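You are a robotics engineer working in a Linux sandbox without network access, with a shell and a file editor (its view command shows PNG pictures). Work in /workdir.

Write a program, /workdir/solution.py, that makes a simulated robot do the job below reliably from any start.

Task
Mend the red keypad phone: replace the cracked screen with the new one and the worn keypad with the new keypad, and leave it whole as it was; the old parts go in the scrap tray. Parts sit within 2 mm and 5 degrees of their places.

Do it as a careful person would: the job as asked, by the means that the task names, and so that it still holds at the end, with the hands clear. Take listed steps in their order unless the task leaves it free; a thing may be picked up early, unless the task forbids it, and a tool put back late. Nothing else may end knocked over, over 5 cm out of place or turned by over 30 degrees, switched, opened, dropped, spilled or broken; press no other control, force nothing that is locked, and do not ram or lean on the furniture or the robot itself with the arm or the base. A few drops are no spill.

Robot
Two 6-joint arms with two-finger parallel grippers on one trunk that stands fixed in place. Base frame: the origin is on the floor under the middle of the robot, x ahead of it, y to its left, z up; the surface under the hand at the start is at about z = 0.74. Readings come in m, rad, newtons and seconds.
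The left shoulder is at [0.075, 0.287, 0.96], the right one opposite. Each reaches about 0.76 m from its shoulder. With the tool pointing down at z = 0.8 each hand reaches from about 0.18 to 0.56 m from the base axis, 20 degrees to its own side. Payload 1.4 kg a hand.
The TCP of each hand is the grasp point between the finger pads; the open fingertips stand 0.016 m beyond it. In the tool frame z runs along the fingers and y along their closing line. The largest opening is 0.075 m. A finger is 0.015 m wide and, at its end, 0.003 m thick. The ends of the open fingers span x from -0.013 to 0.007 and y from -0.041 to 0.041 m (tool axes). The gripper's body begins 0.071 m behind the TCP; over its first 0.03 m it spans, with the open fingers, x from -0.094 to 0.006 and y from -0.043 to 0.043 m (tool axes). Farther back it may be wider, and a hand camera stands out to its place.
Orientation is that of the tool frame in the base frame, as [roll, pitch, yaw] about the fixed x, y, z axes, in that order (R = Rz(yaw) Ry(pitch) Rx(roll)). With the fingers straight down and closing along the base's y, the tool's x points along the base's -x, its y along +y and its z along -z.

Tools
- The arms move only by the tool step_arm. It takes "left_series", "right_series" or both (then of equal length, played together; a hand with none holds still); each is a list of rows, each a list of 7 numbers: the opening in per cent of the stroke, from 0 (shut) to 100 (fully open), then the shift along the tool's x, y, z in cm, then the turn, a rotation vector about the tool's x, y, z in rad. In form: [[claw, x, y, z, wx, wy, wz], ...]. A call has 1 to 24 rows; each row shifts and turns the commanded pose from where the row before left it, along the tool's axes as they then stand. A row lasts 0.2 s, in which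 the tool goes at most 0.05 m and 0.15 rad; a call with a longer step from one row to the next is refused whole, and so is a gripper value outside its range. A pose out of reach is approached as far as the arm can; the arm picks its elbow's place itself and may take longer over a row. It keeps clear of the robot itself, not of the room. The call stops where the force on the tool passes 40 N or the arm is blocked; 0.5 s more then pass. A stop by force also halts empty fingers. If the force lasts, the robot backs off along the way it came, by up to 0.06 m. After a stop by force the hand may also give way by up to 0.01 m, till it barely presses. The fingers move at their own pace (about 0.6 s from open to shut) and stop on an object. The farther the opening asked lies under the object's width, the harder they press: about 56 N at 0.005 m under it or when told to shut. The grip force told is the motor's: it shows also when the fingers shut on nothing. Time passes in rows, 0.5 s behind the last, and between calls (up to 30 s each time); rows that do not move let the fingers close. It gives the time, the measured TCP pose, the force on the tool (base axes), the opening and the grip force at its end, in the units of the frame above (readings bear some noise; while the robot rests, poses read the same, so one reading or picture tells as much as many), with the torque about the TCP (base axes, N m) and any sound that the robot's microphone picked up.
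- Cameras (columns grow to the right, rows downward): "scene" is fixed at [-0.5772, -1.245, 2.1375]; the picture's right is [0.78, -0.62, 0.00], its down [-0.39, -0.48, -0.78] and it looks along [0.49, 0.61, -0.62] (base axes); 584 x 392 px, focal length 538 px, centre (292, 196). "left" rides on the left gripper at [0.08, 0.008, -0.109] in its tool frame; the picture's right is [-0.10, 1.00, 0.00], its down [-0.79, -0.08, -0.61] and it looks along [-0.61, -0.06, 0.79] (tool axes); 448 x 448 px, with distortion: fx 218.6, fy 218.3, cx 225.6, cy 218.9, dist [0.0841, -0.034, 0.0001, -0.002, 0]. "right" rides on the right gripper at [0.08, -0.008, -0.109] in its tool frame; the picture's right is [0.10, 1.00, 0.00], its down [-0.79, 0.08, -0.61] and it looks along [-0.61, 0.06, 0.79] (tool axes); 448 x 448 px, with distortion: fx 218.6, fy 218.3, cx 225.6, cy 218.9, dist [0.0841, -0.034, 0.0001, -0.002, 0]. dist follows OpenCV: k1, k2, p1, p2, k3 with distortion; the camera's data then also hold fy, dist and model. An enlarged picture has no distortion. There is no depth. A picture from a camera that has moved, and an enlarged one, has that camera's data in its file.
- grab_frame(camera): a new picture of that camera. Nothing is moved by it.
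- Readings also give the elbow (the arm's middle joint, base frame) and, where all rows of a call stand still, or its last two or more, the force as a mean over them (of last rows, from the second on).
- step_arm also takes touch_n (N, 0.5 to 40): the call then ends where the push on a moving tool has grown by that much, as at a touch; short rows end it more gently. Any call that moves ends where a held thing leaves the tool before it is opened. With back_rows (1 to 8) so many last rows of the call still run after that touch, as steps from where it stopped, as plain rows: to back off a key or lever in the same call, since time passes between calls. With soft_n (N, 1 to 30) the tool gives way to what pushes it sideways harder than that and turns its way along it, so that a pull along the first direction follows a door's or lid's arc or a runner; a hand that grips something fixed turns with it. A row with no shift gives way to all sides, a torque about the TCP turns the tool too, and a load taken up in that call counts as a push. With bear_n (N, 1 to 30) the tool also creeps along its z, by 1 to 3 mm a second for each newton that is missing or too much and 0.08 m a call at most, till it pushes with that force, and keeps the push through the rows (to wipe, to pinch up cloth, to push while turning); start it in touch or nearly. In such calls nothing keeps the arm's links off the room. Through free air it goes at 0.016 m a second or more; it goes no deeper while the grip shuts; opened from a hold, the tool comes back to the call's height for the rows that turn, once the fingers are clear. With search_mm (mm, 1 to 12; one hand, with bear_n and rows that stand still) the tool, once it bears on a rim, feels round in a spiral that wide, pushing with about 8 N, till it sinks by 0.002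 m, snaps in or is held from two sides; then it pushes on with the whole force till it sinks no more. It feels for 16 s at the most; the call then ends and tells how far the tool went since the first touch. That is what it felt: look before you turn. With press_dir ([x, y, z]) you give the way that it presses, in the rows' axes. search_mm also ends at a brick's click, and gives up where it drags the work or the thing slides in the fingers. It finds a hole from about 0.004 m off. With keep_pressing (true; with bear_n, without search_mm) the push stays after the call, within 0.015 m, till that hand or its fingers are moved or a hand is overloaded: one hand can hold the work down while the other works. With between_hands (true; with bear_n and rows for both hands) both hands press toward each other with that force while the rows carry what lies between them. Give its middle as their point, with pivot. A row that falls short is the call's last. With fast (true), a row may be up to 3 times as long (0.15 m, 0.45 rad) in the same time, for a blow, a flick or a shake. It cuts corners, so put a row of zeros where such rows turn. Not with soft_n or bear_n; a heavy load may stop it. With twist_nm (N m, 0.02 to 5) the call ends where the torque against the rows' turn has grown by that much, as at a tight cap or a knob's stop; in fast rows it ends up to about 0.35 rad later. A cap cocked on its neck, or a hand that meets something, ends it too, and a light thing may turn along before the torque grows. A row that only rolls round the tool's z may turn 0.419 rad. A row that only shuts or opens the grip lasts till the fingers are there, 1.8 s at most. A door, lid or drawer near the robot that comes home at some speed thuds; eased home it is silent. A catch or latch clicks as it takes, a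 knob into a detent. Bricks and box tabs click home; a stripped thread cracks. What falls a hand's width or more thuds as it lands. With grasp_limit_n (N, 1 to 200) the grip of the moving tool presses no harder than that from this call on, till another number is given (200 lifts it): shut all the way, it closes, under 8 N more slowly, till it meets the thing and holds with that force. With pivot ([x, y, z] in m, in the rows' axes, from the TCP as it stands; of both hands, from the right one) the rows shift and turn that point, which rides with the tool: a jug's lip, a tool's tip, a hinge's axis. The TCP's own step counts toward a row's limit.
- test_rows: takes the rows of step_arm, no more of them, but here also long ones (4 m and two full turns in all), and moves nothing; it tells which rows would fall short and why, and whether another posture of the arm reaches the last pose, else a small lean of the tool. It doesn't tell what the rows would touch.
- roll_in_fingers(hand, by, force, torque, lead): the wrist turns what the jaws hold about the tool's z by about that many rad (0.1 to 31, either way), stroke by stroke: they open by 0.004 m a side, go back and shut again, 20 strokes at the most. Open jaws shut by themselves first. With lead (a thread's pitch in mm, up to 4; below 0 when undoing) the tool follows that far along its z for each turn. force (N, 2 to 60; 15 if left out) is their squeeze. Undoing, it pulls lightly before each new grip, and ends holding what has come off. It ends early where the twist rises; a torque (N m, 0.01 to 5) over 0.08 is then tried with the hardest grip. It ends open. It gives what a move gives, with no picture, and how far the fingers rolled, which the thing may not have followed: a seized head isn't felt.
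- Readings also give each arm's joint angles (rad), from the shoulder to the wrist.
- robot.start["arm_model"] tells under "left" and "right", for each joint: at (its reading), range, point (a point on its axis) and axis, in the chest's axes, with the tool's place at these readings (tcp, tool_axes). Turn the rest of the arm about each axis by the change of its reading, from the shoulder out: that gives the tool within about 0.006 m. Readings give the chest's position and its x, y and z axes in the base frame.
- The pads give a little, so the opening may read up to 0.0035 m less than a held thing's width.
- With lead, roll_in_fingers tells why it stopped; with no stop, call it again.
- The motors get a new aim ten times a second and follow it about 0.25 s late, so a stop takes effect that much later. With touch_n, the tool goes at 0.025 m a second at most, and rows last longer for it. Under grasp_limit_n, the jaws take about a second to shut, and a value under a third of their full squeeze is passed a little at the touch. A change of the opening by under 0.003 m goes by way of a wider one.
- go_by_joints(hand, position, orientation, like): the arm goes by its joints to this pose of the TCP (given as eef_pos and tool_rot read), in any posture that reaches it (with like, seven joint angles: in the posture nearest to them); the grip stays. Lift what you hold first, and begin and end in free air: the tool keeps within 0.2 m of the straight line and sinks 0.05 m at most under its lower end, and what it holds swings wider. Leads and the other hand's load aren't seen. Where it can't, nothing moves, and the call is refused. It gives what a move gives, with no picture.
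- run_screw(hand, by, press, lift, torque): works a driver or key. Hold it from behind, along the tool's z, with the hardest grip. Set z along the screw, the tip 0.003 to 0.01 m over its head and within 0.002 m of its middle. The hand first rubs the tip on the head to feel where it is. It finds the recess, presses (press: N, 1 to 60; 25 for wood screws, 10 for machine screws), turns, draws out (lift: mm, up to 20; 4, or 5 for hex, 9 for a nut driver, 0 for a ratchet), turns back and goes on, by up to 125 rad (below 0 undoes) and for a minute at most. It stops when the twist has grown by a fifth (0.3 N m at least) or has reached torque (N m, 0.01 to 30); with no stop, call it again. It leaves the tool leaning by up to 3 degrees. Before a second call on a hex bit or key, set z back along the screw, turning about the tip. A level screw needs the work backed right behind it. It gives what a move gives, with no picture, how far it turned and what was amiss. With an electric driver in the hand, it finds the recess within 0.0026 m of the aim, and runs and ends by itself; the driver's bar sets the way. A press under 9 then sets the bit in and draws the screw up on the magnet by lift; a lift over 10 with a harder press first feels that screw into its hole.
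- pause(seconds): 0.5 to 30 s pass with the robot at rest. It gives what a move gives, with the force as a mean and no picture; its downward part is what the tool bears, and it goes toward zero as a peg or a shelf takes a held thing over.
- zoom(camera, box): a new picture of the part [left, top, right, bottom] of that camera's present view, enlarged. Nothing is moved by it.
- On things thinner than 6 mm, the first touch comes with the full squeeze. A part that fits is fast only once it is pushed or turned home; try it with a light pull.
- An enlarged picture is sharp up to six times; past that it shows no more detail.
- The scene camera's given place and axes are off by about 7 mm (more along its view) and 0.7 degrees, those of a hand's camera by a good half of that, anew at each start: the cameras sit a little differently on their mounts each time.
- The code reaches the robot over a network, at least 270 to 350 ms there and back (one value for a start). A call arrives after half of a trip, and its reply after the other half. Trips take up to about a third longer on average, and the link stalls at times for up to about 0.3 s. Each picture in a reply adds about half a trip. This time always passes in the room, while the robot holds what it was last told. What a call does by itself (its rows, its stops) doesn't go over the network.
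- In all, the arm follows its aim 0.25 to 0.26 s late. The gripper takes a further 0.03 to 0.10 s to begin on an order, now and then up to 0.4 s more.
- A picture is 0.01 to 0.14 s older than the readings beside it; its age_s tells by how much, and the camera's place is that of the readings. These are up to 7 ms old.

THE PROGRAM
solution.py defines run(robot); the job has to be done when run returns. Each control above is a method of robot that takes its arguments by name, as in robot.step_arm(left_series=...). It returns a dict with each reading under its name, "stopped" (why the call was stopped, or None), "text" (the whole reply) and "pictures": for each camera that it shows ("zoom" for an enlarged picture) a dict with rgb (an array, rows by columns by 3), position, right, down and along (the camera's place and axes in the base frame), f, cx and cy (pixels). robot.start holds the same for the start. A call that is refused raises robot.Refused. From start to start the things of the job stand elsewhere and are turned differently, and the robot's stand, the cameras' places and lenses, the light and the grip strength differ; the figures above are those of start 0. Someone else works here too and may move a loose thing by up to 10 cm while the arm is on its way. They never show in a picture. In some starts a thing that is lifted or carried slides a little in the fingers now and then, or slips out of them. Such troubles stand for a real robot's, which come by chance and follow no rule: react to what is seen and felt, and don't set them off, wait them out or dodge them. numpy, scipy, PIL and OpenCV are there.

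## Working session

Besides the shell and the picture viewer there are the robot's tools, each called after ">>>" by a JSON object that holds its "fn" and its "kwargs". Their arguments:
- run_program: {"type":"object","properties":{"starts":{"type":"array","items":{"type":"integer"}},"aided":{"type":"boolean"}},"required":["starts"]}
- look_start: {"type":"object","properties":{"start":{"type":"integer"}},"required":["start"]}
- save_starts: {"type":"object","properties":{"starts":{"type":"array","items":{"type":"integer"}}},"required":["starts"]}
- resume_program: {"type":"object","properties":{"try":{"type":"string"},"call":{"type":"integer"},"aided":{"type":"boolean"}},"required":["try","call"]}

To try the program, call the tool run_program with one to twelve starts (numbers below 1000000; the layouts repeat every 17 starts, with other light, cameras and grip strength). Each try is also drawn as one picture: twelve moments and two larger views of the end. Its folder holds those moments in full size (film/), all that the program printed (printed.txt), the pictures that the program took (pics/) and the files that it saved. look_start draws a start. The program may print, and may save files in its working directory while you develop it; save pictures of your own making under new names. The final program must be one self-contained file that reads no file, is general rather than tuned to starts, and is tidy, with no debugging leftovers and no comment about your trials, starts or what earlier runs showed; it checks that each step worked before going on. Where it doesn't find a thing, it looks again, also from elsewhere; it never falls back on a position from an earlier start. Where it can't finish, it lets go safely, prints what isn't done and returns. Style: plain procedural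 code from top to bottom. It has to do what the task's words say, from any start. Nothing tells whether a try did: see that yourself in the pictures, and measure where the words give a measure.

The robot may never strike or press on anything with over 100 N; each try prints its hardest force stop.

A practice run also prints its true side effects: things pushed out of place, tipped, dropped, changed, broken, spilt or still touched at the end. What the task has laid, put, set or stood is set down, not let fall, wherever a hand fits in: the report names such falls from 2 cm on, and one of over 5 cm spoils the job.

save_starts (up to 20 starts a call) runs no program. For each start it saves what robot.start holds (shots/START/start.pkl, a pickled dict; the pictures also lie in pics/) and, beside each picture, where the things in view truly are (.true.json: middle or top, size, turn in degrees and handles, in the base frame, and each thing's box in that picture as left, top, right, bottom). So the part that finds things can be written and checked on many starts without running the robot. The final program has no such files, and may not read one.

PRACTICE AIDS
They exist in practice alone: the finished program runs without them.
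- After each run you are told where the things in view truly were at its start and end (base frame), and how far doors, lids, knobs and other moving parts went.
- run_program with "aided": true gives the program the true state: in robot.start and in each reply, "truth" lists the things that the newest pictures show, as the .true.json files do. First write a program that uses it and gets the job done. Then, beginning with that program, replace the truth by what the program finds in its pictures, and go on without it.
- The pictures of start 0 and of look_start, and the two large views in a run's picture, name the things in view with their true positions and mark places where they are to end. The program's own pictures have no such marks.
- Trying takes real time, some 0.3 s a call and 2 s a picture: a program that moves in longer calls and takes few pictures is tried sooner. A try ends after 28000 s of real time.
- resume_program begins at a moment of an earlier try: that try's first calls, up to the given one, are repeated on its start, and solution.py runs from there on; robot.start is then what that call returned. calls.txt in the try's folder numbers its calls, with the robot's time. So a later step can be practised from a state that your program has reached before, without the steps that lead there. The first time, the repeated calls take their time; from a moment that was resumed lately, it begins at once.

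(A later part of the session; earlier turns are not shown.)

```bash
cd /workdir && cat src/a_geom.py src/b_models.py src/c_vision.py
```

```text
"""Mend the keypad phone: cover off, old parts to the scrap tray, new parts in, cover on.

The arms are soft and their readings are some degrees off, so every grasp and every fit is steered by
the hand cameras: outline models of the fingers, the vice and the parts are fitted to the pictures.
Poses are 4 x 4 matrices in metres. A thing's own frame has its origin under its middle, x toward the
phone's screen end and z up. Outlines are written in millimetres.
"""
import contextlib
import itertools

import cv2
import numpy as np
from numpy.linalg import inv, norm
from scipy.ndimage import gaussian_filter1d
from scipy.spatial.transform import Rotation

MM = 0.001
DEG = np.pi / 180
TABLE_Z = 0.74
SEAT_Z = 0.029  # height of the phone's circuit board over the table


# ---------------------------------------------------------------- poses

def frame(x=0.0, y=0.0, z=0.0, yaw=0.0):
    c, s = np.cos(yaw), np.sin(yaw)
    return np.array([[c, -s, 0, x], [s, c, 0, y], [0, 0, 1, z], [0, 0, 0, 1.0]])


def apply(pose, points):
    return np.asarray(points) @ pose[:3, :3].T + pose[:3, 3]


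def gap(goal, pose):
    """The shift and the turn, in base axes, that lead from pose to goal."""
    return np.r_[goal[:3, 3] - pose[:3, 3], Rotation.from_matrix(goal[:3, :3] @ pose[:3, :3].T).as_rotvec()]


def moved(pose, step):
    result = pose.copy()
    result[:3, :3] = Rotation.from_rotvec(step[3:]).as_matrix() @ pose[:3, :3]
    result[:3, 3] += step[:3]
    return result


def raised(pose, height):
    return frame(z=height) @ pose


def yaw_of(pose):
    return np.arctan2(-pose[0, 1], pose[1, 1])


def tilt_of(pose):
    return np.arccos(np.clip(pose[2, 2], -1, 1))


def levelled(pose, z):
    return frame(pose[0, 3], pose[1, 3], z, yaw_of(pose))


def corners(pose, low, high):
    return apply(pose, np.array(list(itertools.product(*zip(low, high)))) * MM)


# ---------------------------------------------------------------- what the things look like

MAT, PLATE, YELLOW = (95, 135, 155), (68, 70, 74), (175, 138, 38)
RED, TAN, WHITE, SILVER = (150, 42, 46), (175, 157, 110), (210, 208, 202), (180, 183, 185)
GLASS, DEAD_GLASS, ORANGE = (108, 122, 108), (78, 86, 76), (210, 140, 34)
CIRCUIT, TRAY, TABLE, GROUND = (35, 72, 50), (185, 65, 38), (155, 153, 146), (75, 110, 120)
GROUNDS = (GROUND, TABLE, TRAY)  # what a loose part may be seen against
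RED_KEY, GREEN_KEY, GROOVE = (180, 62, 55), (80, 146, 82), (120, 106, 70)


def sides(which, x0, x1, y0, y1, z, inner, outer, trim=1.5, seen=0):
    """Edges of a level rectangle: near, far, right, left. With seen = 1 an edge counts only when the
    camera is on its inner side, with seen = -1 only when it is on its outer side."""
    edges = {"n": ((x0, y0 + trim, z), (x0, y1 - trim, z), (-1, 0, 0)),
             "f": ((x1, y0 + trim, z), (x1, y1 - trim, z), (1, 0, 0)),
             "r": ((x0 + trim, y0, z), (x1 - trim, y0, z), (0, -1, 0)),
             "l": ((x0 + trim, y1, z), (x1 - trim, y1, z), (0, 1, 0))}
    return [edges[k] + (inner, outer, seen) for k in which]


def outline(edges, solids=(), grey=0.4, slack=0.25):
    """Cuts edges into short pieces, each with the step in colour that is expected across it.
    Brightness counts only by the share 'grey', so that shadows do not pass for edges.
    The edges may lie about 'slack' off where they are said to be."""
    rows = []
    for start, end, outward, inner, outer, seen in edges:
        along = np.subtract(end, start)
        count = int(np.clip(round(norm(along) / 4), 1, 14))
        for t in (np.arange(count) + 0.5) / count:
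            place = np.r_[start + t * along, along * min(0.5 / count, 3 / norm(along)), outward] * MM
            steps = np.log((np.broadcast_to(outer, (3, 3)) + 20.0) / np.add(inner, 20.0))
            rows.append(np.r_[place, seen, steps.ravel()])
    rows = np.array(rows)
    mix = np.eye(3) - (1 - grey) / 3
    return {"at": rows[:, :3], "half": rows[:, 3:6], "outward": rows[:, 6:9], "seen": rows[:, 9],
            "steps": rows[:, 10:].reshape(-1, 3, 3) @ mix, "solids": solids, "mix": mix, "slack": slack * MM}


def finger_outline(opening):
    lines = [((5.6, 2.92, 14), (5.6, 6.91, -9), (0, 1, 0)), ((5.6, 8.39, -14), (5.6, 21.26, -45), (0, 1, 0)),
             ((-6.5, -0.12, 16), (-36.5, 1, -18.8), (0, -1, 0)), ((4, 0, 15.7), (-4, -0.12, 15.7), (0, -1, 0)),
             ((5.7, 0.3, 15), (5.7, 1.3, 15), (0.86, 0, 0.5))]
    edges = []
    for mirror in ((1, 1, 1), (1, -1, 1)):
        for start, end, outward in lines:
            ends = (np.array([start, end]) + (0, opening / MM / 2, 0)) * mirror
            edges.append((*ends, np.multiply(outward, mirror), (50, 50, 50), (110, 125, 130), 0))
    return outline(edges, grey=1.0)


def placed(edges, pose):
    turn, shift = pose[:3, :3], pose[:3, 3] / MM
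    return [(turn @ start + shift, turn @ end + shift, turn @ outward, *rest) for start, end, outward, *rest in edges]


def rim_edges(colour):
    return (sides("nrl", -24.6, 24.6, -20.05, 20.05, 1.1, colour, GROUNDS, 6, 1)
            + sides("nrl", -24.6, 24.6, -20.05, 20.05, 0.25, colour, GROUNDS, 6, -1)
            + sides("f", -22.2, 22.2, -17.9, 17.9, 7.35, colour, GROUNDS, 3, 1))


def digit_edges(ink, key, skip=0):
    """Both sides of the strokes of a keypad's digits, but for those within 'skip' of its middle line."""
    bars = ([("nf", x, y, 0.42, 0.35) for x, y in CROSS_STROKES] + [("rl", x, y, 0.35, 0.5) for x, y in LONG_STROKES])
    return [edge for which, x, y, dx, dy in bars if abs(y) >= skip
            for edge in sides(which, x - dx, x + dx, y - dy, y + dy, 8.36, ink, key, 0)]


def hold_at(width, height, turn=0, x=0):
    """A way to hold a part: where the middle between the fingertips goes, and the part's width there."""
    return {"pose": frame(x * MM, 0, height * MM, turn * DEG), "width": width * MM, "crosswise": turn != 0}


CROSS_STROKES = [(6.4, 13.1), (6.4, 10.6), (10.8, 0.1), (6.4, -0.6), (10.8, -11.6), (8.6, -11.6), (6.4, -11.6),
                 (-1.2, 12.6), (2.2, -0.3), (0.4, -0.1), (-2.2, 0.1), (2.2, -11.8), (0.3, -11.9), (-2.2, -11.7),
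                 (-6.3, 12.6), (-6.4, 0.1), (-8.6, 0.1), (-10.9, 0.1), (-6.5, -11.6), (-9, -11.4), (-10.9, -11.6),
                 (-15.1, 0.1), (-19.5, 0.1)]
LONG_STROKES = [(8.6, 11.6), (9.8, -1.1), (9.8, -12.7), (7.5, -12.8), (0.5, 10.8), (1.2, 1.1), (-0.8, -1.3),
                (-0.1, -10.4), (-0.8, -12.9), (-7.4, 1.2), (-9.8, 1.3), (-7.4, -1.1), (-9.8, -1.2), (-7.8, -10.4),
                (-8.6, -12.9), (-17.3, 1.3), (-17.3, -1.2), (-10.5, 12.2)]
PLATE_EDGES = sides("nrl", -95, 95, -60, 60, 8.8, PLATE, MAT, 12, 1)
VICE_EDGES = (sides("f", -95, 95.4, -60, 60, 8.8, PLATE, MAT, 12, 1)
              + sides("rl", -68, -56.85, -25.95, 25.95, 25.75, YELLOW, PLATE, seen=1)
              + sides("rl", 56.85, 68, -25.95, 25.95, 25.75, YELLOW, PLATE, seen=1)
              + sides("f", 77.8, 89.05, -25.15, 25.15, 10.3, WHITE, PLATE))
JAW_EDGES = [sides("f", 0, x, -25.95, 25.95, 25.75, YELLOW, PLATE, seen=1)[0] for x in (-56.85, 68)]
CIRCUIT_EDGES = (sides("nrl", -55.8, 55.8, -23.65, 23.65, 29.2, CIRCUIT, (55, 56, 60), 8)
                 + sides("f", -55.8, 55.8, -23.65, 23.65, 29.2, CIRCUIT, YELLOW, 8)
                 + sides("nfrl", -49.11, -2.09, -19.02, 19.02, 29.2, WHITE, CIRCUIT, 2))
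COVER_EDGES = (sides("nfrl", -55.9, 55.9, -23.96, 23.96, 0.2, RED, PLATE, 10, -1)
               + sides("nfrl", -56.2, 56.2, -23.85, 23.85, 7.25, RED, PLATE, 10, 1)
               + sides("nfrl", 11.93, 43.75, -16.3, 16.3, 8, DEAD_GLASS, RED, 2, -1)
               + sides("nfrl", -48.05, -2.85, -18.1, 18.1, 8, (110, 110, 100), RED, 2, -1))
SCREEN_RIM = sides("nfrl", -21, 21, -17.92, 17.92, 4.95, SILVER, GROUNDS, 2, 1)
SCREEN_MARKS = (sides("nfrl", -12.34, 18.61, -15.52, 15.52, 5.15, GLASS, SILVER, 1)
                + sides("frl", -20.5, -14.45, -8.81, 8.81, 5.15, ORANGE, SILVER, 1) * 2)
COLOURED_KEYS = (sides("nrl", 13.4, 21, -17.03, -6.4, 7.72, RED_KEY, WHITE, 1)
                 + sides("nrl", 13.4, 21, 6.4, 17.03, 7.72, GREEN_KEY, WHITE, 1))
NEW_KEYPAD_MARKS = placed(COLOURED_KEYS * 3 + digit_edges((90, 90, 90), WHITE), frame(-0.45 * MM, 0, 0.8 * MM))
WORN_KEYPAD_EDGES = (rim_edges(TAN) + sides("rl", -20, 20, -5.27, 5.27, 8.4, TAN, GROOVE)
                     + [sides("f", 0, x, -16, 16, 8.4, TAN, GROOVE)[0] for x in (-13.95, -5.22, 3.51, 12.24)])
KEY_BLOCK = ((-21.9, -17.4, 0), (21.9, 17.4, 7))
PHONE_BLOCK = ((-54, -22.5, 20), (54, 22.5, 28))
CLOSED_BLOCK = ((-55, -23, 20), (55, 23, 35.5))
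VICE_BLOCKS = [((-95, -60, 0), (95, 60, 10)), ((-70, -26, 0), (68, 26, 29))]
COVER_BARS = [((x0, y0, 0), (x1, y1, 8)) for x0, x1, y0, y1 in
              ((-57, -47, -25, 25), (-4, 13, -25, 25), (43, 57, -25, 25), (-57, 57, -25, -16), (-57, 57, 16, 25))]

# Rough top views, as rectangles (x0, x1, y0, y1, colour) painted one over the other.
SCREEN_FACE = [(-23, 23, -20, 20, GROUND), (-21, 21, -18, 18, SILVER), (-12.3, 18.5, -15.5, 15.5, GLASS),
               (-20.5, -14.4, -8.8, 8.8, ORANGE)]
NEW_KEYPAD_FACE = [(-29, 27, -24, 24, GROUND), (-25, 23, -20, 20, WHITE), (13, 21, -17, -6, RED_KEY),
                   (13, 21, 6, 17, GREEN_KEY)]
WORN_KEYPAD_FACE = [(-31, 31, -26, 26, GROUND), (-24.5, 24.5, -20, 20, TAN)]
COVER_FACE = [(-64, 62, -30, 30, GROUND), (-58, 56, -24, 24, RED), (-48, -3, -18, 18, GROUND),
              (12, 44, -16, 16, GROUND)]
VICE_FACE = [(-110, 110, -75, 75, MAT), (-100, 88, -60, 60, PLATE), (-74, 68, -26, 26, YELLOW),
             (-56, 58, -24, 24, RED), (-45, 0, -18, 18, TAN), (15, 47, -16, 16, DEAD_GLASS)]
TRAY_FACE = [(-105, 105, -90, 90, TABLE), (-85, 85, -70, 70, TRAY)]

# half: half length, half width and height. outline: for views from afar. detail: for close views.
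# seat: where it belongs along the phone. holds: the usual one, and a crosswise one for where that has no room.
SCREEN = {"half": (21, 18, 5), "face": SCREEN_FACE, "seat": 25.5, "holds": [hold_at(36, 1.7), hold_at(42, 1.7, 90)],
          "outline": outline(SCREEN_RIM + SCREEN_MARKS, grey=0.6), "detail": outline(SCREEN_MARKS, grey=0.6)}
KEYPAD = {"half": (24.5, 20, 9), "seat": -25.5, "holds": [hold_at(36, 2.8), hold_at(45, 2.8, 90)]}
COVER_OUTLINE = outline(COVER_EDGES, grey=0.2)
TRAY_OUTLINE = outline(sides("nfrl", -85, 85, -70, 70, 24, TRAY, TABLE, 15, 1)
                       + sides("nfrl", -84.5, 84.5, -69.5, 69.5, 2, TRAY, TABLE, 15, -1), grey=0.1, slack=1.2)
THINGS = {
    "vice": {"half": (95, 60, 26), "face": VICE_FACE,
             "outline": outline(VICE_EDGES + PLATE_EDGES + placed(COVER_EDGES[1:], frame(z=SEAT_Z)), [CLOSED_BLOCK])},
    "tray": {"half": (85, 70, 24), "face": TRAY_FACE, "outline": TRAY_OUTLINE, "detail": TRAY_OUTLINE},
    "cover": {"half": (56, 24, 8), "face": COVER_FACE, "outline": COVER_OUTLINE, "detail": COVER_OUTLINE,
              "seat": 0, "holds": [hold_at(48, 3.5), hold_at(8, 2.5, 90, -52)]},
    "new screen": SCREEN,
    "cracked screen": dict(SCREEN, face=SCREEN_FACE + [(-3, 14, -9, 4, DEAD_GLASS)]),
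    "new keypad": dict(KEYPAD, face=NEW_KEYPAD_FACE, detail=outline(NEW_KEYPAD_MARKS, grey=0.25),
                       outline=outline(rim_edges(WHITE) + COLOURED_KEYS * 2, [KEY_BLOCK], grey=0.3)),
    "worn keypad": dict(KEYPAD, face=WORN_KEYPAD_FACE, outline=outline(WORN_KEYPAD_EDGES, [KEY_BLOCK]),
                        detail=outline(WORN_KEYPAD_EDGES + digit_edges(GROOVE, TAN, 5), [KEY_BLOCK])),
}


def box_of(name, margin=0.0):
    x, y, z = THINGS[name]["half"]
    return (-x - margin, -y - margin, 0), (x + margin, y + margin, z)


# ---------------------------------------------------------------- fitting outlines to pictures

def camera_pose(shot):
    pose = frame(*shot["position"])
    pose[:3, :3] = Rotation.from_matrix(np.c_[shot["right"], shot["down"], shot["along"]]).as_matrix()
    return pose


def new_picture(shot, eye):
    return {"rgb": shot["rgb"].astype(np.float32), "eye": eye, "f": shot["f"], "solids": [],
            "centre": np.array([shot["cx"], shot["cy"]]) - 0.5, "free": np.ones(shot["rgb"].shape[:2], np.float32)}


def project(picture, points):
    local = apply(inv(picture["eye"]), points)
    return local[..., :2] / np.maximum(local[..., 2:], 1e-3) * picture["f"] + picture["centre"]


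def sample(image, pixels):
    flat = pixels.astype(np.float32).reshape(len(pixels), -1, 2)
    return cv2.remap(image, flat[..., 0], flat[..., 1], cv2.INTER_LINEAR).reshape(pixels.shape[:-1] + image.shape[2:])


def in_sight(picture, model, pose):
    """Which pieces of an outline face the camera with nothing solid in between."""
    eye = picture["eye"][:3, 3]
    clear = ((apply(inv(pose), eye) - model["at"]) * model["outward"]).sum(1) * model["seen"] <= 0
    for owner, box in [(pose, box) for box in model["solids"]] + picture["solids"]:
        start = apply(inv(owner) @ pose, model["at"])
        cuts = (np.array(box)[:, None] * MM - start) / (apply(inv(owner), eye) - start + 1e-12)
        clear &= np.maximum(cuts.min(0).max(1), 0) > cuts.max(0).min(1)
    return clear


def scan_edges(picture, model, pose, reach):
    """Looks across each piece, 'reach' pixels to either side, for the expected step in colour."""
    pixels = project(picture, apply(pose, model["at"]))
    along = project(picture, apply(pose, model["at"] + model["half"])) - pixels
    normal = along[:, ::-1] * (1, -1) / np.maximum(norm(along, axis=1, keepdims=True), 1e-9)
    outward = project(picture, apply(pose, model["at"] + model["outward"])) - pixels
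    normal *= np.sign((outward * normal).sum(1, keepdims=True))
    offsets = np.arange(-reach - 5, reach + 6)
    grid = (pixels[:, None, None] + offsets[:, None, None] * normal[:, None, None]
            + np.linspace(-0.85, 0.85, 7)[:, None] * along[:, None, None])
    colour = sample(picture["rgb"], grid).mean(2)
    free = sample(picture["free"], grid).min(2) > 0.99
    free = free[:, 8:-2] & free[:, 5:-5] & free[:, 2:-8] & in_sight(picture, model, pose)[:, None]

    size = norm(model["steps"], axis=2, keepdims=True)
    ways = model["steps"] / size
    tone = (np.log(colour + 20) @ model["mix"]).swapaxes(1, 2)
    step = tone[..., 7:-3] - tone[..., 3:-7]
    height = ways @ step
    likeness = height / (norm(step, axis=1, keepdims=True) + 1e-6)
    score = np.sqrt(np.clip(height / size / 0.7 - 0.1, 0, 1)) * np.clip((likeness - 0.5) / 0.35, 0, 1)

    slope = ways @ model["mix"] @ gaussian_filter1d(colour, 0.9, axis=1, order=1).swapaxes(1, 2)
    before, here, after = slope[..., 4:-6], slope[..., 5:-5], slope[..., 6:-4]
    peak = (here >= before) & (here > after)
    where = offsets[5:-5] + peak * 0.5 * (before - after) / np.minimum(before - 2 * here + after, -1e-9)
    score = score * peak * [[1], [0.6], [0.6]]
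    where = np.take_along_axis(where, score.argmax(1)[:, None], 1)[:, 0]
    return pixels, normal, score.max(1) * free, where, free[:, reach]


def sensitivity(picture, model, pose, normal):
    """Where the pieces lie in the picture, and how far they move across for a change of pose."""
    points = apply(pose, model["at"])
    pixels = project(picture, points)
    by_shift = np.stack([((project(picture, points + d) - pixels) * normal).sum(1) / 1e-5 for d in np.eye(3) * 1e-5], 1)
    return pixels, np.c_[by_shift, np.cross(points - pose[:3, 3], by_shift)]


def likely_poses(picture, model, guess, shift, turn, pitch):
    """Slides and turns an outline about the guess; gives the few poses where most pieces meet an edge."""
    scale = picture["f"] / norm(guess[:3, 3] - picture["eye"][:3, 3])
    span = abs(model["at"][:, :2]).max()
    reach = int(scale * (1.5 * shift + turn * span)) + 4
    _, normal, score, _, _ = scan_edges(picture, model, guess, reach)
    _, rates = sensitivity(picture, model, guess, normal)
    shifts = np.linspace(-shift, shift, 2 * int(shift / pitch) + 3)
    turns = np.linspace(-turn, turn, 2 * int(turn * span / pitch / 1.5) + 3)
    steps = np.stack(np.meshgrid(shifts, shifts, 0, 0, 0, turns), -1).reshape(-1, 6)
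    score = cv2.dilate(score.astype(np.float32), np.ones((1, 1 + 2 * round(pitch * scale)), np.uint8))
    score = gaussian_filter1d(score, max(1, pitch * scale), axis=1)
    columns = np.clip(np.rint(steps @ rates.T).astype(int) + reach, 0, 2 * reach)
    votes = score[np.arange(len(rates)), columns].sum(1)
    poses = []
    while len(poses) < 3 and votes.max() > 0:
        best = steps[votes.argmax()]
        votes[norm((steps - best) * [1, 1, 0, 0, 0, span / 2], axis=1) < 4 * pitch] = 0
        poses.append(moved(guess, best))
    return poses


def refine(picture, model, pose, guess, prior, blurs):
    """Draws an outline onto the edges near it. Returns its pose and the share of it that the picture
    bears out, taking the worse of its lengthwise and its crosswise edges."""
    for blur in blurs:
        scanned, normal, score, where, visible = scan_edges(picture, model, pose, int(3 * blur) + 2)
        for _ in range(3):
            pixels, rates = sensitivity(picture, model, pose, normal)
            misses = where - ((pixels - scanned) * normal).sum(1, keepdims=True)
            merits = score * np.exp(-0.5 * (misses / (1.5 * blur)) ** 2)
            miss, merit = misses[np.arange(len(misses)), merits.argmax(1)], merits.max(1)
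            weight = merit / (1 + (miss / blur) ** 2) / blur ** 2
            pose = moved(pose, np.linalg.solve(rates.T * weight @ rates + np.diag(prior),
                                               rates.T @ (weight * miss) - prior * gap(pose, guess)))
    found = np.clip(merit / 0.3, 0, 1) / (1 + (miss / blur / 1.5) ** 4)
    crosswise = abs(model["outward"][:, 1]) < abs(model["outward"][:, 0])
    shares = [found[group].sum() / max(visible[group].sum(), min(12, group.sum() / 2))
              for group in (crosswise, ~crosswise)]
    DEV_refine(pose, found, visible)  # DEV
    return pose, 0.75 * min(shares) + 0.25 * max(shares)


def best(fits):
    return max(fits, key=lambda pose_and_share: pose_and_share[1], default=(None, 0))


def fit(picture, model, guess, shift, rise, tilt, turn):
    """Fits an outline whose pose may be off the guess by about these amounts (mm and degrees)."""
    scale = picture["f"] / norm(guess[:3, 3] - picture["eye"][:3, 3])
    prior = 1 / np.array([shift * MM, shift * MM, rise * MM, tilt * DEG, tilt * DEG, turn * DEG]) ** 2
    pitch = max(shift * MM / 14, 0.7 / scale, 1.2 * model["slack"])
    blurs = np.geomspace(2.2 * max(1, pitch * scale), max(1, model["slack"] * scale), 4)
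    starts = [guess] + likely_poses(picture, model, guess, shift * MM, turn * DEG, pitch)
    pose, share = best(refine(picture, model, start, guess, prior, blurs) for start in starts)
    DEV_fit(picture, model, pose, share, guess, (shift, rise, tilt, turn))  # DEV
    return pose, share


def painted(face, ground, yaw, cell):
    """A thing's rough top view at this yaw, with its mask."""
    radius = int(np.hypot(face[0][0], face[0][2]) / cell) + 1
    rows, columns = np.mgrid[-radius:radius + 1, -radius:radius + 1] * cell
    x, y = rows * np.cos(yaw) + columns * np.sin(yaw), columns * np.cos(yaw) - rows * np.sin(yaw)
    covered = [(x >= x0) & (x <= x1) & (y >= y0) & (y <= y1) for x0, x1, y0, y1, _ in face]
    colours = [ground if patch[4] == GROUND else patch[4] for patch in face]
    image = np.full(x.shape + (3,), colours[0], np.float32)
    for inside, colour in zip(covered, colours):
        image[inside] = colour
    return tones(image, face), np.float32(covered[0] / covered[0].sum())


def tones(image, face):
    """Colours with brightness played down, and as a fourth channel how unlike a thing's hue they are, if it has one."""
    tone, own = np.log(cv2.GaussianBlur(image, (0, 0), 1) + 20), np.log(np.float32(face[1][4]) + 20)
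    unlike = np.minimum((tone - own).std(2) / (0.14 + 0.5 * own.std()), 1)
    return np.dstack([tone - 0.65 * tone.mean(2, keepdims=True), min(10 * own.std(), 1.3) * unlike ** 2])


def lookalikes(picture, name, around, radius):
    """Poses near a place where a view from above resembles the thing, the most alike first."""
    thing = THINGS[name]
    cell = thing["half"][0] / 15
    count = int(radius / MM / cell) + 30
    grid = np.moveaxis(np.mgrid[-count:count + 1, -count:count + 1, 0:1][..., 0], 0, -1) * cell * MM + around
    pixels = project(picture, grid + (0, 0, thing["half"][2] * MM))
    shown = sample(picture["free"], pixels)[..., None]
    view = tones(sample(picture["rgb"], pixels) * shown + np.float32(GROUND) * (1 - shown), thing["face"])
    matches = []
    for ground, yaw in itertools.product(GROUNDS if "seat" in thing else [GROUND], range(-180, 180, 12)):
        face, mask = painted(thing["face"], ground, yaw * DEG, cell)
        face -= (face * mask[..., None]).sum((0, 1))
        contrast = (face ** 2 * mask[..., None]).sum()
        spread = cv2.filter2D((view ** 2).sum(2), -1, mask) - (cv2.filter2D(view, -1, mask) ** 2).sum(2)
        common = sum(cv2.filter2D(view[..., k], -1, face[..., k] * mask) for k in range(4))
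        match = common / np.sqrt(contrast * (spread + 0.2 * contrast))
        peaks = np.argwhere((match > 0.35) & (match == cv2.dilate(match, np.ones((15, 15), np.uint8))))
        matches += [(match[row, column], frame(*grid[row, column], yaw * DEG)) for row, column in peaks]
    poses = []
    for _, pose in sorted(matches, key=lambda match: -match[0]):
        if all(norm(gap(pose, other) / ([8 * cell * MM] * 3 + [0.6] * 3)) > 1 for other in poses):
            poses.append(pose)
            DEV_match(_)  # DEV
            if len(poses) == 8:
                break
    return poses


def is_genuine(picture, name, pose):
    """Tells old from new: only the cracked screen is mottled, and only the new keypad has keys of several hues."""
    spots = np.moveaxis(np.mgrid[-19:20, -15:16, 0:1][..., 0], 0, -1) + (0, 0, THINGS[name]["half"][2])
    pixels = project(picture, apply(pose, spots * MM))
    face = np.log(sample(picture["rgb"], pixels) + 20)
    if "keypad" in name:
        DEV_match((face[..., 0] - face[..., 1]).std())  # DEV
        return ((face[..., 0] - face[..., 1]).std() > 0.06) == (name == "new keypad")
    if "screen" in name:
        glass = face[13:33, 6:25].mean(2)
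        mottle = (cv2.GaussianBlur(glass, (0, 0), 0.7) - cv2.GaussianBlur(glass, (0, 0), 3)).std()
        DEV_match(mottle)  # DEV
        limit = np.interp(norm(pixels[0, 1] - pixels[0, 0]), (2, 5), (0.04, 0.07))  # cracks blur from afar
        return (mottle > limit) == (name == "cracked screen")
    return True


def recognise(picture, name, rough):
    """The pose of a thing that lies flat at about this one, and the share of its outline that is seen."""
    model = THINGS[name]["outline"]
    pose, share = fit(picture, model, rough, 6 + THINGS[name]["half"][0] / 8, 15, 5, 8)
    pose, share = fit(picture, model, pose, 6, 10, 4, 3)
    return pose, share * (abs(pose[2, 3] - rough[2, 3]) < 0.035 and is_genuine(picture, name, pose))


def recognise_fallen(picture, name, rough):
    """The same in a close view of a part that may lean on something."""
    model = THINGS[name]["detail"]
    tilts = [(0, 0)] + [(x * tilt, y * tilt) for tilt in (0.3, 0.6) for x, y in ((1, 0), (-1, 0), (0, 1), (0, -1))]
    poses = [fit(picture, model, moved(rough, np.r_[0, 0, 0, tilt, 0]), 12, 15, 10, 14)[0] for tilt in tilts]
    pose, share = best(fit(picture, model, pose, 3, 10, 8, 3) for pose in poses)
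    say('fallen?', name, round(share, 2), gap(pose, rough) * 1e3)  # DEV
    return pose, share * (abs(pose[2, 3] - rough[2, 3]) < 0.035 and is_genuine(picture, name, pose))
```

```bash
cd /workdir && cat src/d_arm.py src/e_find.py
```

```text
# ---------------------------------------------------------------- moving an arm

JOINTS = [0, 1, 3, 4, 5, 6]
STROKE = 0.075
HEEL = np.array([3.7, 0, 14.7]) * MM  # middle of the fingertips' rounded back corner, in the tool frame
TOE = np.array([-5.0, 0, 14.4]) * MM  # and of their front corner
TIP_RADIUS = 1.9 * MM
# How far each joint trails its command while it slides backward and forward; the shoulder's is per metre of reach.
LAG = np.array([[-0.006, -0.08, -0.02, -0.021, -0.019, -0.015], [0.007, 0.055, 0.013, 0.021, 0.019, 0.015]])
STIFFNESS = np.array([80, 80, 80, 10, 10, 10])  # N m for each rad that a joint trails its command
JERK = np.array([0.002, 0.0025, 0.0035, 0.003, 0.002, 0.0025])  # scatter of where a joint comes to rest


def new_hand(robot, side):
    start = robot.start
    model, chest = start["arm_model"][side], np.array(start["chest position"])
    home = frame(*(model["tcp"] + chest))
    home[:3, :3] = Rotation.from_matrix(np.transpose(model["tool_axes"])).as_matrix()
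    hand = {key: np.array(model[key], float)[JOINTS] for key in ("at", "axis", "point", "range")}
    hand["axis"] /= norm(hand["axis"], axis=1, keepdims=True)
    hand["point"] += chest
    hand["range"][2, 0] = 0.4  # the elbow stays bent
    hand.update(robot=robot, side=side, home=home, aim=hand["at"].copy(), grip=STROKE, learnt=np.zeros((2, 6)),
                held=None, hold=None, load=np.eye(4), offset=np.zeros(3), twist=np.eye(4), heard="",
                lens=start["pictures"][side], mount=inv(home) @ camera_pose(start["pictures"][side]))
    take_reading(hand, start)
    return hand


def forward(hand, angles):
    """The tool's pose as the motors would read it at these joint angles, and its Jacobian."""
    pose, axes, points = np.eye(4), [], []
    turns = Rotation.from_rotvec(hand["axis"] * (angles - hand["at"])[:, None]).as_matrix()
    for axis, point, turn in zip(hand["axis"], hand["point"], turns):
        axes.append(pose[:3, :3] @ axis)
        points.append(apply(pose, point))
        link = frame(*(point - turn @ point))
        link[:3, :3] = turn
        pose = pose @ link
    pose = pose @ hand["home"]
    return pose, np.c_[np.cross(axes, pose[:3, 3] - points), axes].T


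def solve(hand, tool, angles):
    """Joint angles that truly bring the tool to this pose, and how far they miss it.
    Where a joint is near the end of its range, the tool's turn gives way before its place does."""
    goal = frame(*-hand["offset"]) @ tool @ inv(hand["twist"])
    low, high = hand["range"].T + [[0.1], [-0.07]]
    weights = np.diag(np.repeat([1, 0.03], 3))
    for _ in range(40):
        pose, jacobian = forward(hand, angles)
        miss, usable = gap(goal, pose), np.ones(6, bool)
        for _ in range(3):
            step = np.linalg.lstsq(weights @ jacobian * usable, weights @ miss, rcond=1e-4)[0]
            usable &= np.where(step > 0, angles < high, angles > low)
        if abs(step).max() < 1e-5:
            break
        angles = np.clip(angles + step * min(1, 0.4 / abs(step).max()), low, high)
    return angles, miss


def take_reading(hand, reply):
    side = hand["side"]
    pose = frame(*reply[side + "_eef_pos"])
    pose[:3, :3] = Rotation.from_euler("xyz", reply[side + "_tool_rot"]).as_matrix()
    angles = np.array(reply[side + "_joint angles"])[JOINTS]
    by_joints, jacobian = forward(hand, angles)
    weighted = jacobian.T * [16, 16, 16, 1, 1, 1]
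    hand["angles"] = angles + np.linalg.solve(weighted @ jacobian + np.eye(6), weighted @ gap(pose, by_joints))
    hand["read"] = forward(hand, hand["angles"])[0]
    hand["tool"] = frame(*hand["offset"]) @ hand["read"] @ hand["twist"]
    hand["opening"] = reply[side + "_opening"]
    hand["heard"] += "".join(row for row in reply.get("text", "").splitlines() if row.startswith("heard"))


def correct_reading(hand, seen, known):
    """A thing known to be at one pose was seen at another: the difference is the error of the readings."""
    hand["tool"] = known @ inv(seen) @ hand["tool"]
    hand["offset"] = hand["tool"][:3, 3] - hand["read"][:3, 3]
    hand["twist"][:3, :3] = hand["read"][:3, :3].T @ hand["tool"][:3, :3]


def send(hand, aims, **options):
    """Leads the arm's command through these joint angles, one row for each unless the step is too long."""
    rows, last = [], forward(hand, hand["aim"])[0]
    for aim in aims:
        pose = forward(hand, aim)[0]
        whole = gap(pose, last)
        count = int(max(norm(whole[:3]) / 0.049, norm(whole[3:]) / 0.148)) + 1
        for _ in range(count):
            shift, turn = whole.reshape(2, 3) / count @ last[:3, :3]
            rows.append([float(v) for v in (100 * hand["grip"] / STROKE, *(100 * shift), *turn)])
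            last = moved(last, whole / count)
    hand["aim"] = aims[-1]
    for first in range(0, len(rows), 24):
        reply = hand["robot"].step_arm(**{hand["side"] + "_series": rows[first:first + 24]}, **options)
        take_reading(hand, reply)
        if reply["stopped"]:
            hand["aim"] = hand["angles"].copy()
            raise RuntimeError(reply["stopped"])
    DEV_send(hand, reply, len(rows))  # DEV


def reset_command(hand):
    """Rows are steps from the last command, which a stop shifts. This sets it to a known pose: the present one."""
    turn = Rotation.from_matrix(hand["read"][:3, :3]).as_euler("xyz")
    reply = hand["robot"].go_by_joints(hand=hand["side"], position=hand["read"][:3, 3].tolist(),
                                       orientation=turn.tolist(), like=np.insert(hand["angles"], 2, 0).tolist())
    hand.update(aim=hand["angles"], learnt=np.zeros((2, 6)))
    take_reading(hand, reply)


def lags(hand, angles):
    reach = 0.02 + 0.264 * np.sin(angles[1]) + 0.252 * np.sin(angles[1] + angles[2] - 0.24)
    return LAG * [1, max(reach, 0.15), 1, 1, 1, 1] + hand["learnt"]


def follow(hand, path, free=True):
    """Takes the joints along a path. Each one's command leads it by its lag, which is learnt in free air,
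    and is eased at the end, so that the joint does not creep on."""
    aims, aim, last, way = [], hand["aim"], hand["angles"], np.zeros(6)
    for angles in path:
        moves = abs(angles - last) > 0.001
        way = np.where(moves, np.sign(angles - last), way)
        back, forth = lags(hand, angles)
        aim = np.where(moves, angles + np.where(way > 0, forth, back), aim)
        if not aims:
            aims.append(np.where(moves, aim - (angles - last), aim))
        aims.append(aim)
        last = np.where(moves, angles, last)
    send(hand, aims + [aim, aim, aim - 0.25 * way * (forth - back)])
    DEV_follow(hand, way, aim, last, len(path), free)  # DEV
    if free:
        surprise = np.clip(last - hand["angles"], -0.015, 0.015)
        hand["learnt"] = np.clip(hand["learnt"] + 0.5 * surprise * [way < 0, way > 0], -0.03, 0.03)


def line(hand, start, goal, angles, pace):
    whole = gap(goal, start)
    count = int(max(norm(whole[:3]) / pace, norm(whole[3:]) / (4 * pace))) + 1
    shares = np.arange(1, count + 1) / count
    if count > 1 or norm(whole[:3]) > 4 * MM:
        shares = np.sin(np.arange(1, count + 3) / (count + 2) * np.pi / 2) ** 2
    path = []
    for share in shares:
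        angles, miss = solve(hand, moved(start, whole * share), angles)
        path.append(angles)
    return path, norm(miss[:3]) < 4 * MM and norm(miss[3:]) < 20 * DEG


def move(hand, *goals, pace=0.025, free=True):
    """Moves the tool in straight lines through the goals, by about 'pace' a row."""
    path, start = [hand["angles"]], hand["tool"]
    for goal in goals:
        leg, reached = line(hand, start, goal, path[-1], pace)
        if not reached:
            raise RuntimeError("the %s hand does not reach %s" % (hand["side"], goal[:3, 3].round(3).tolist()))
        path, start = path + leg, goal
    follow(hand, path[1:], free)


def rates_at(hand, point):
    """How a point that rides with the tool shifts and turns with each joint."""
    jacobian = forward(hand, hand["angles"])[1]
    jacobian[:3] += np.cross(jacobian[3:].T, point - hand["tool"][:3, 3]).T
    return jacobian


def nudge(hand, miss, point, tolerance, slant=(0, 0)):
    """Cuts a small miss at a point that rides with the tool. A joint that moves at all comes to rest a
    little at random, so it takes those joints that do it with the least scatter.
    With a slant, the sideways miss is counted from a line that leans so, not from the vertical."""
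    weights = np.diag(1 / tolerance)
    weights[:2, 2] = -np.array(slant) / tolerance[:2]
    rates, miss = weights @ rates_at(hand, point), weights @ miss
    plans = []
    for chosen in itertools.product((0, 1), repeat=6):
        step = np.linalg.lstsq(rates * chosen, miss, rcond=None)[0] * chosen
        rest, scatter = rates @ step - miss, rates * (JERK + 0.08 * abs(step)) * chosen
        plans.append((abs(rest).max() > 0.8, norm(rest) ** 2 + norm(scatter) ** 2, tuple(step)))
    step = np.array(min(plans)[2])
    if (abs(hand["angles"] + step - hand["range"].mean(1)) > np.ptp(hand["range"], axis=1) / 2 - 0.03).any():
        raise RuntimeError("the %s arm is at the end of its reach" % hand["side"])
    before = hand["angles"]  # DEV
    follow(hand, [hand["angles"] + step])
    DEV_nudge(hand, step, before)  # DEV


def bearing(hand, force):
    """The command under which the hand, where it now stands, pushes with this force."""
    jacobian = forward(hand, hand["angles"])[1]
    return hand["angles"] + lags(hand, hand["angles"]).mean(0) + force @ jacobian[:3] / STIFFNESS


def press(hand, force):
    send(hand, [bearing(hand, (0, 0, -share * force)) for share in (0.25, 0.5, 0.75, 1, 1, 1, 1, 0.6, 0.3)])


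def wiggle(hand, miss):
    """Rubs the held part round in a small spiral under a light push, urging it along the miss."""
    middle = bearing(hand, np.r_[1.2 * miss[:2] / max(norm(miss[:2]), MM), -3.5])
    rest = bearing(hand, (0, 0, -3.5))
    sizes = [min(1, row / 10, (23 - row) / 8) for row in range(24)]
    send(hand, [rest + (middle - rest) * min(1, 2 * size)
                + 0.05 * size * np.array([0, 0, 0, np.cos(0.8 * row), np.sin(0.8 * row), 0.5 * np.sin(1.4 * row)])
                for row, size in enumerate(sizes)])


def set_grip(hand, opening, **options):
    hand["grip"] = opening
    send(hand, [hand["aim"]] * 2, **options)


def tip_of(tool):
    """The middle of the lower of the fingertips' two rounded corners, in the tool frame."""
    return min(HEEL, TOE, key=lambda corner: tool[2, :3] @ corner)


def tip_height(tool):
    return apply(tool, tip_of(tool))[2] - TIP_RADIUS - TABLE_Z


def stance(x, z, lean):
    """The tool's pose in a thing's frame, leaning forward, with the fingertips' lowest points at x and z."""
    pose = np.eye(4)
    pose[:3, :3] = Rotation.from_euler("y", np.pi - lean).as_matrix()
    pose[:3, 3] = (x, 0, z + TIP_RADIUS) - pose[:3, :3] @ tip_of(pose)
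    return pose


# ---------------------------------------------------------------- looking with a hand's camera

def snap(hand, points, hide_fingers=True):
    """An enlarged picture that holds these points."""
    lens, eye = hand["lens"], hand["tool"] @ hand["mount"]
    size = len(lens["rgb"])
    pixels = np.clip(project(new_picture(lens, eye), points), 0, size)
    half = np.clip(np.ptp(pixels, axis=0).max() / 2 + 6, size / 10, size / 2)
    middle = np.clip((pixels.min(0) + pixels.max(0)) / 2, half, size - half)
    box = [float(v) for v in np.r_[middle - half, middle + half]]
    picture = new_picture(hand["robot"].zoom(camera=hand["side"], box=box)["pictures"]["zoom"], eye)
    if hide_fingers:
        tip = [(x, y, 10 if hand["held"] else 16) for x in (6, -8) for y in (0.5, 3)]
        knee = [(6, 0, -12), (6, 7.5, -12), (-33, 0, -12), (-33, 7.5, -12)]
        root = [(x, y, -62) for x in (6, -88) for y in (0, 30)]
        hulls = [(np.array(part) * MM + (0, hand["opening"] / 2, 0)) * (1, mirror, 1)
                 for part in (tip + knee, knee + root) for mirror in (1, -1)]
        for hull in hulls + [corners(np.eye(4), (-94, -75, -110), (7, 75, -60))]:
            polygon = cv2.convexHull(np.clip(project(picture, apply(hand["tool"], hull)), -9000, 9000).astype(np.int32))
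            cv2.fillConvexPoly(picture["free"], polygon, 0)
            cv2.polylines(picture["free"], [polygon], True, 0, 3)
    DEV_snap(hand, picture)  # DEV
    return picture


def find_mount(hand):
    """Finds how the camera truly sits on the hand, from the outline of the open fingers."""
    model = finger_outline(STROKE)
    picture = snap(hand, corners(hand["tool"], (0, -60, -25), (10, 60, 22)), hide_fingers=False)
    seen, _ = fit(picture, model, hand["tool"], 12, 6, 0.4, 0.4)
    seen, share = fit(picture, model, moved(hand["tool"], gap(seen, hand["tool"]) * [1, 1, 1, 0, 0, 0]),
                      4, 4, 0.4, 0.4)
    if share > 0.85:
        hand["mount"] = inv(seen) @ picture["eye"]
    return share > 0.85


# ---------------------------------------------------------------- finding things

CARRY_HEIGHT = 0.047  # of the fingertips: just over the phone
SEARCH_PATTERN = [(0, 0), (-0.08, 0), (0, 0.1), (0, -0.1), (0.08, 0)] + [(-0.05, y) for y in (0.22, -0.22, 0.45, -0.45)]
SEARCH_ROOM = [(-1, -0.36, -1), (0.06, 0.36, 1)]  # round the vice: keeps off the walls and what stands behind it
TRUNK_EDGE = (0.156, 0.874)  # x and z of the upper front edge of the slab that bears the arms


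def reaches(hand, tool):
    camera = (tool @ hand["mount"])[[0, 2], 3]
    return norm(np.maximum(camera - TRUNK_EDGE, 0)) > 0.035 and norm(solve(hand, tool, hand["at"])[1]) < 1e-4


def side_sign(hand):
    return 1 if hand["side"] == "left" else -1


def travel(hand, goal, clearance):
    """Up, across and down to the goal, with the fingertips at least this high over the table on the way."""
    stops = [raised(tool, max(0, clearance - tip_height(tool))) for tool in (hand["tool"], goal)]
    stops = [stop for stop, end in zip(stops, (hand["tool"], goal)) if stop[2, 3] - end[2, 3] > 3 * MM]
    move(hand, *stops, goal, pace=0.02 if hand["held"] else 0.035)


def withdraw(hand):
    rest = frame(0.27, 0.33 * side_sign(hand), TABLE_Z) @ stance(0, 0.14, 15 * DEG)
    if norm(gap(rest, hand["tool"])[:3]) > 0.03:
        travel(hand, rest, 0.09)


def make_room(job, hand):
    for other in job["hands"]:
        if other is not hand:
            withdraw(other)


def viewpoint(hand, spot, height):
    """A pose of the tool from which its camera has this spot in clear view."""
    for lean in np.array([15, 5, 25, 35]) * DEG:
        tool = frame(spot[0], spot[1], TABLE_Z) @ stance(0.04 - height * np.tan(lean + 12 * DEG), height, lean)
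        if reaches(hand, tool):
            return tool
    return None


def look_around(hand, name, spot, radius):
    """A thing's pose if it is to be seen within this radius of a spot, else None."""
    picture = snap(hand, corners(frame(*spot), (-radius / MM,) * 2 + (0,), (radius / MM,) * 2 + (0,)))
    roughs = lookalikes(picture, name, spot, radius)
    pose, share = best([recognise(picture, name, rough) for rough in roughs])
    if share < 0.8 and "seat" in THINGS[name]:
        pose, share = None, 0
        for rough in roughs[:6]:
            if share < 0.9:
                close_view = snap(hand, corners(rough, *box_of(name, 12)))
                pose, share = best([(pose, share), recognise_fallen(close_view, name, rough)])
    say('look_around', name, hand['side'], spot * 1e3, round(radius, 3), None if share < 0.72 else gap(pose, frame(*spot)) * 1e3, round(share, 2))  # DEV
    return pose if share > (0.78 if "seat" in THINGS[name] else 0.72) else None


def holders(job):
    return [hand for hand in job["hands"] if hand["held"]]


def locate(job, name):
    """A thing's pose. If that is not known, looks from one viewpoint after another round its likeliest place."""
    if name not in job["lost"]:
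        return job["places"][name]
    for height, (x, y) in itertools.product((0.14, 0.08), SEARCH_PATTERN):
        spot = job["places"][name][:3, 3] + (x, y, 0)
        near = np.clip(spot, *(job["places"]["vice"][:3, 3] + SEARCH_ROOM))
        height = CARRY_HEIGHT if holders(job) else height
        for hand in holders(job) or sorted(job["hands"], key=lambda hand: -side_sign(hand) * spot[1]):
            tool = viewpoint(hand, near, height)
            if tool is not None:
                make_room(job, hand)
                hand["grip"] = 0 if hand["held"] else STROKE
                travel(hand, tool, min(height, 0.09))
                pose = look_around(hand, name, spot, 0.13 + THINGS[name]["half"][0] * MM)
                if pose is not None:
                    job["places"][name] = pose
                    job["lost"].remove(name)
                    return pose
                break
    raise LookupError("the %s is nowhere to be seen" % name)


def sight(job, hand, name):
    """A close look at a thing where it was last seen, and if it is gone from there wider ones."""
    model, guess = THINGS[name]["detail"], job["places"][name]
    for shift, afresh in ((10, False), (28, False), (10, True)):
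        if afresh:
            guess = look_around(hand, name, guess[:3, 3], 0.11 + THINGS[name]["half"][0] * MM)
        if guess is not None:
            picture = snap(hand, corners(guess, *box_of(name, shift + 4)))
            picture["solids"] = [(job["places"]["vice"], VICE_BLOCKS[0])]
            pose, share = fit(picture, model, guess, shift, 6, 3, 5)
            pose, share = fit(picture, model, pose, 3, 4, 3, 2)
            say('sight', name, round(share, 2), gap(pose, guess) * 1e3)  # DEV
            expected = norm(gap(pose, guess) / np.repeat([3 * MM, 3 * DEG], 3)) < 1
            if share > (0.58 if expected else 0.72) and is_genuine(picture, name, pose):
                job["places"][name] = pose
                return pose
    job["lost"].add(name)
    raise RuntimeError("the %s is not where it was" % name)


def seat_of(job, name):
    return job["places"]["vice"] @ frame(THINGS[name]["seat"] * MM, 0, SEAT_Z)


def see_held(hand):
    """Finds how the held part now lies in the fingers; it may have slid or swung in them."""
    name = hand["held"]
    model, guess = THINGS[name]["detail"], hand["tool"] @ hand["load"]
    picture = snap(hand, corners(guess, *box_of(name, 9)))
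    pose, share = fit(picture, model, guess, 3, 3, 5, 3)
    if share < 0.8:
        hinge = hand["tool"] @ frame(*HEEL)
        swung = [moved(hinge, np.r_[0, 0, 0, hinge[:3, 1] * swing * DEG]) @ inv(hinge) @ guess
                 for swing in (0, -8, 8, -16, 16, -25, 25)]
        pose, share = best([(pose, share)] + [fit(picture, model, start, 10, 5, 6, 4) for start in swung])
    pose, share = fit(picture, model, pose, 2, 2, 4, 2)
    say('held', name, round(share, 2), gap(pose, guess) * 1e3)  # DEV
    if share < 0.65:
        raise RuntimeError("the %s cannot be made out in the fingers" % name)
    hand["load"] = inv(hand["tool"]) @ pose


def solids_of(name, pose):
    return [(pose, box) for box in (COVER_BARS if name == "cover" else [box_of(name, 1)])]


def phone_outline(job):
    """The vice and the phone as far as it is put together."""
    poses = {name: inv(job["places"]["vice"]) @ job["places"][name] for name in job["fitted"]}
    if "cover" in poses:
        return outline(VICE_EDGES + JAW_EDGES + placed(COVER_EDGES, frame(z=SEAT_Z)), [CLOSED_BLOCK])
    marks = placed(NEW_KEYPAD_MARKS, poses["new keypad"]) if "new keypad" in poses else []
    parts = [np.add(box_of(name, 0.5), (THINGS[name]["seat"], 0, 28.5)) for name in poses]
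    return outline(VICE_EDGES + JAW_EDGES + CIRCUIT_EDGES + marks, [PHONE_BLOCK] + parts)


def see_phone(job, hand, loose=None):
    """Corrects the hand's readings by a look at the phone in its vice, past any held or loose part."""
    vice = job["places"]["vice"]
    if hand["held"]:
        see_held(hand)
    picture = snap(hand, corners(vice, (-70, -32, 20), (100, 32, 30)))
    if hand["held"]:
        picture["solids"] = solids_of(hand["held"], hand["tool"] @ hand["load"])
    if loose:
        picture["solids"] = solids_of(loose, job["places"][loose])
    model = phone_outline(job)
    seen, share = fit(picture, model, vice, 6, 4, 2, 2)
    if share < 0.7:
        seen, share = best([(seen, share)] + [fit(picture, model, raised(vice, rise * MM), 25, 8, 4, 6)
                                              for rise in (0, -8, 8)])
    seen, share = fit(picture, model, seen, 3, 4, 2, 1)
    say('phone', round(share, 2), gap(seen, vice) * 1e3)  # DEV
    if share < 0.5:
        raise RuntimeError("the phone cannot be made out")
    correct_reading(hand, seen, vice)


def survey(job):
    """Settles where the cameras sit and where the phone stands."""
    for hand in job["hands"]:
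        withdraw(hand)
        for shift in ((0, 0.05), (0.08, -0.03), (0.06, 0.05), None):
            if find_mount(hand):
                break
            if shift is None:
                raise RuntimeError("the %s camera does not make out its fingers" % hand["side"])
            move(hand, frame(shift[0], shift[1] * side_sign(hand)) @ hand["tool"])
    locate(job, "vice")
    for count, hand in enumerate(sorted(job["hands"], key=lambda hand: abs(hand["tool"][1, 3]))):
        make_room(job, hand)
        vice = job["places"]["vice"]
        tool = viewpoint(hand, vice[:3, 3], 0.08)
        if tool is None:
            raise RuntimeError("the phone is beyond the %s hand's reach" % hand["side"])
        travel(hand, tool, 0.08)
        seen = look_around(hand, "vice", np.r_[vice[:2, 3], TABLE_Z], 0.12)
        if seen is None:
            raise RuntimeError("the phone cannot be made out from near")
        if count == 0:
            level = levelled(seen, TABLE_Z)
            drift = gap(hand["tool"], level @ inv(seen) @ hand["tool"])
            job["places"]["vice"] = frame(*drift[:2]) @ level
        correct_reading(hand, seen, job["places"]["vice"])
    for name in job["fitted"]:
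        job["places"][name] = seat_of(job, name)
    for name, side in (("tray", 0.28), ("new screen", -0.22), ("new keypad", -0.22)):
        job["places"][name] = frame(0, side) @ job["places"]["vice"]  # only where the search for it begins
```

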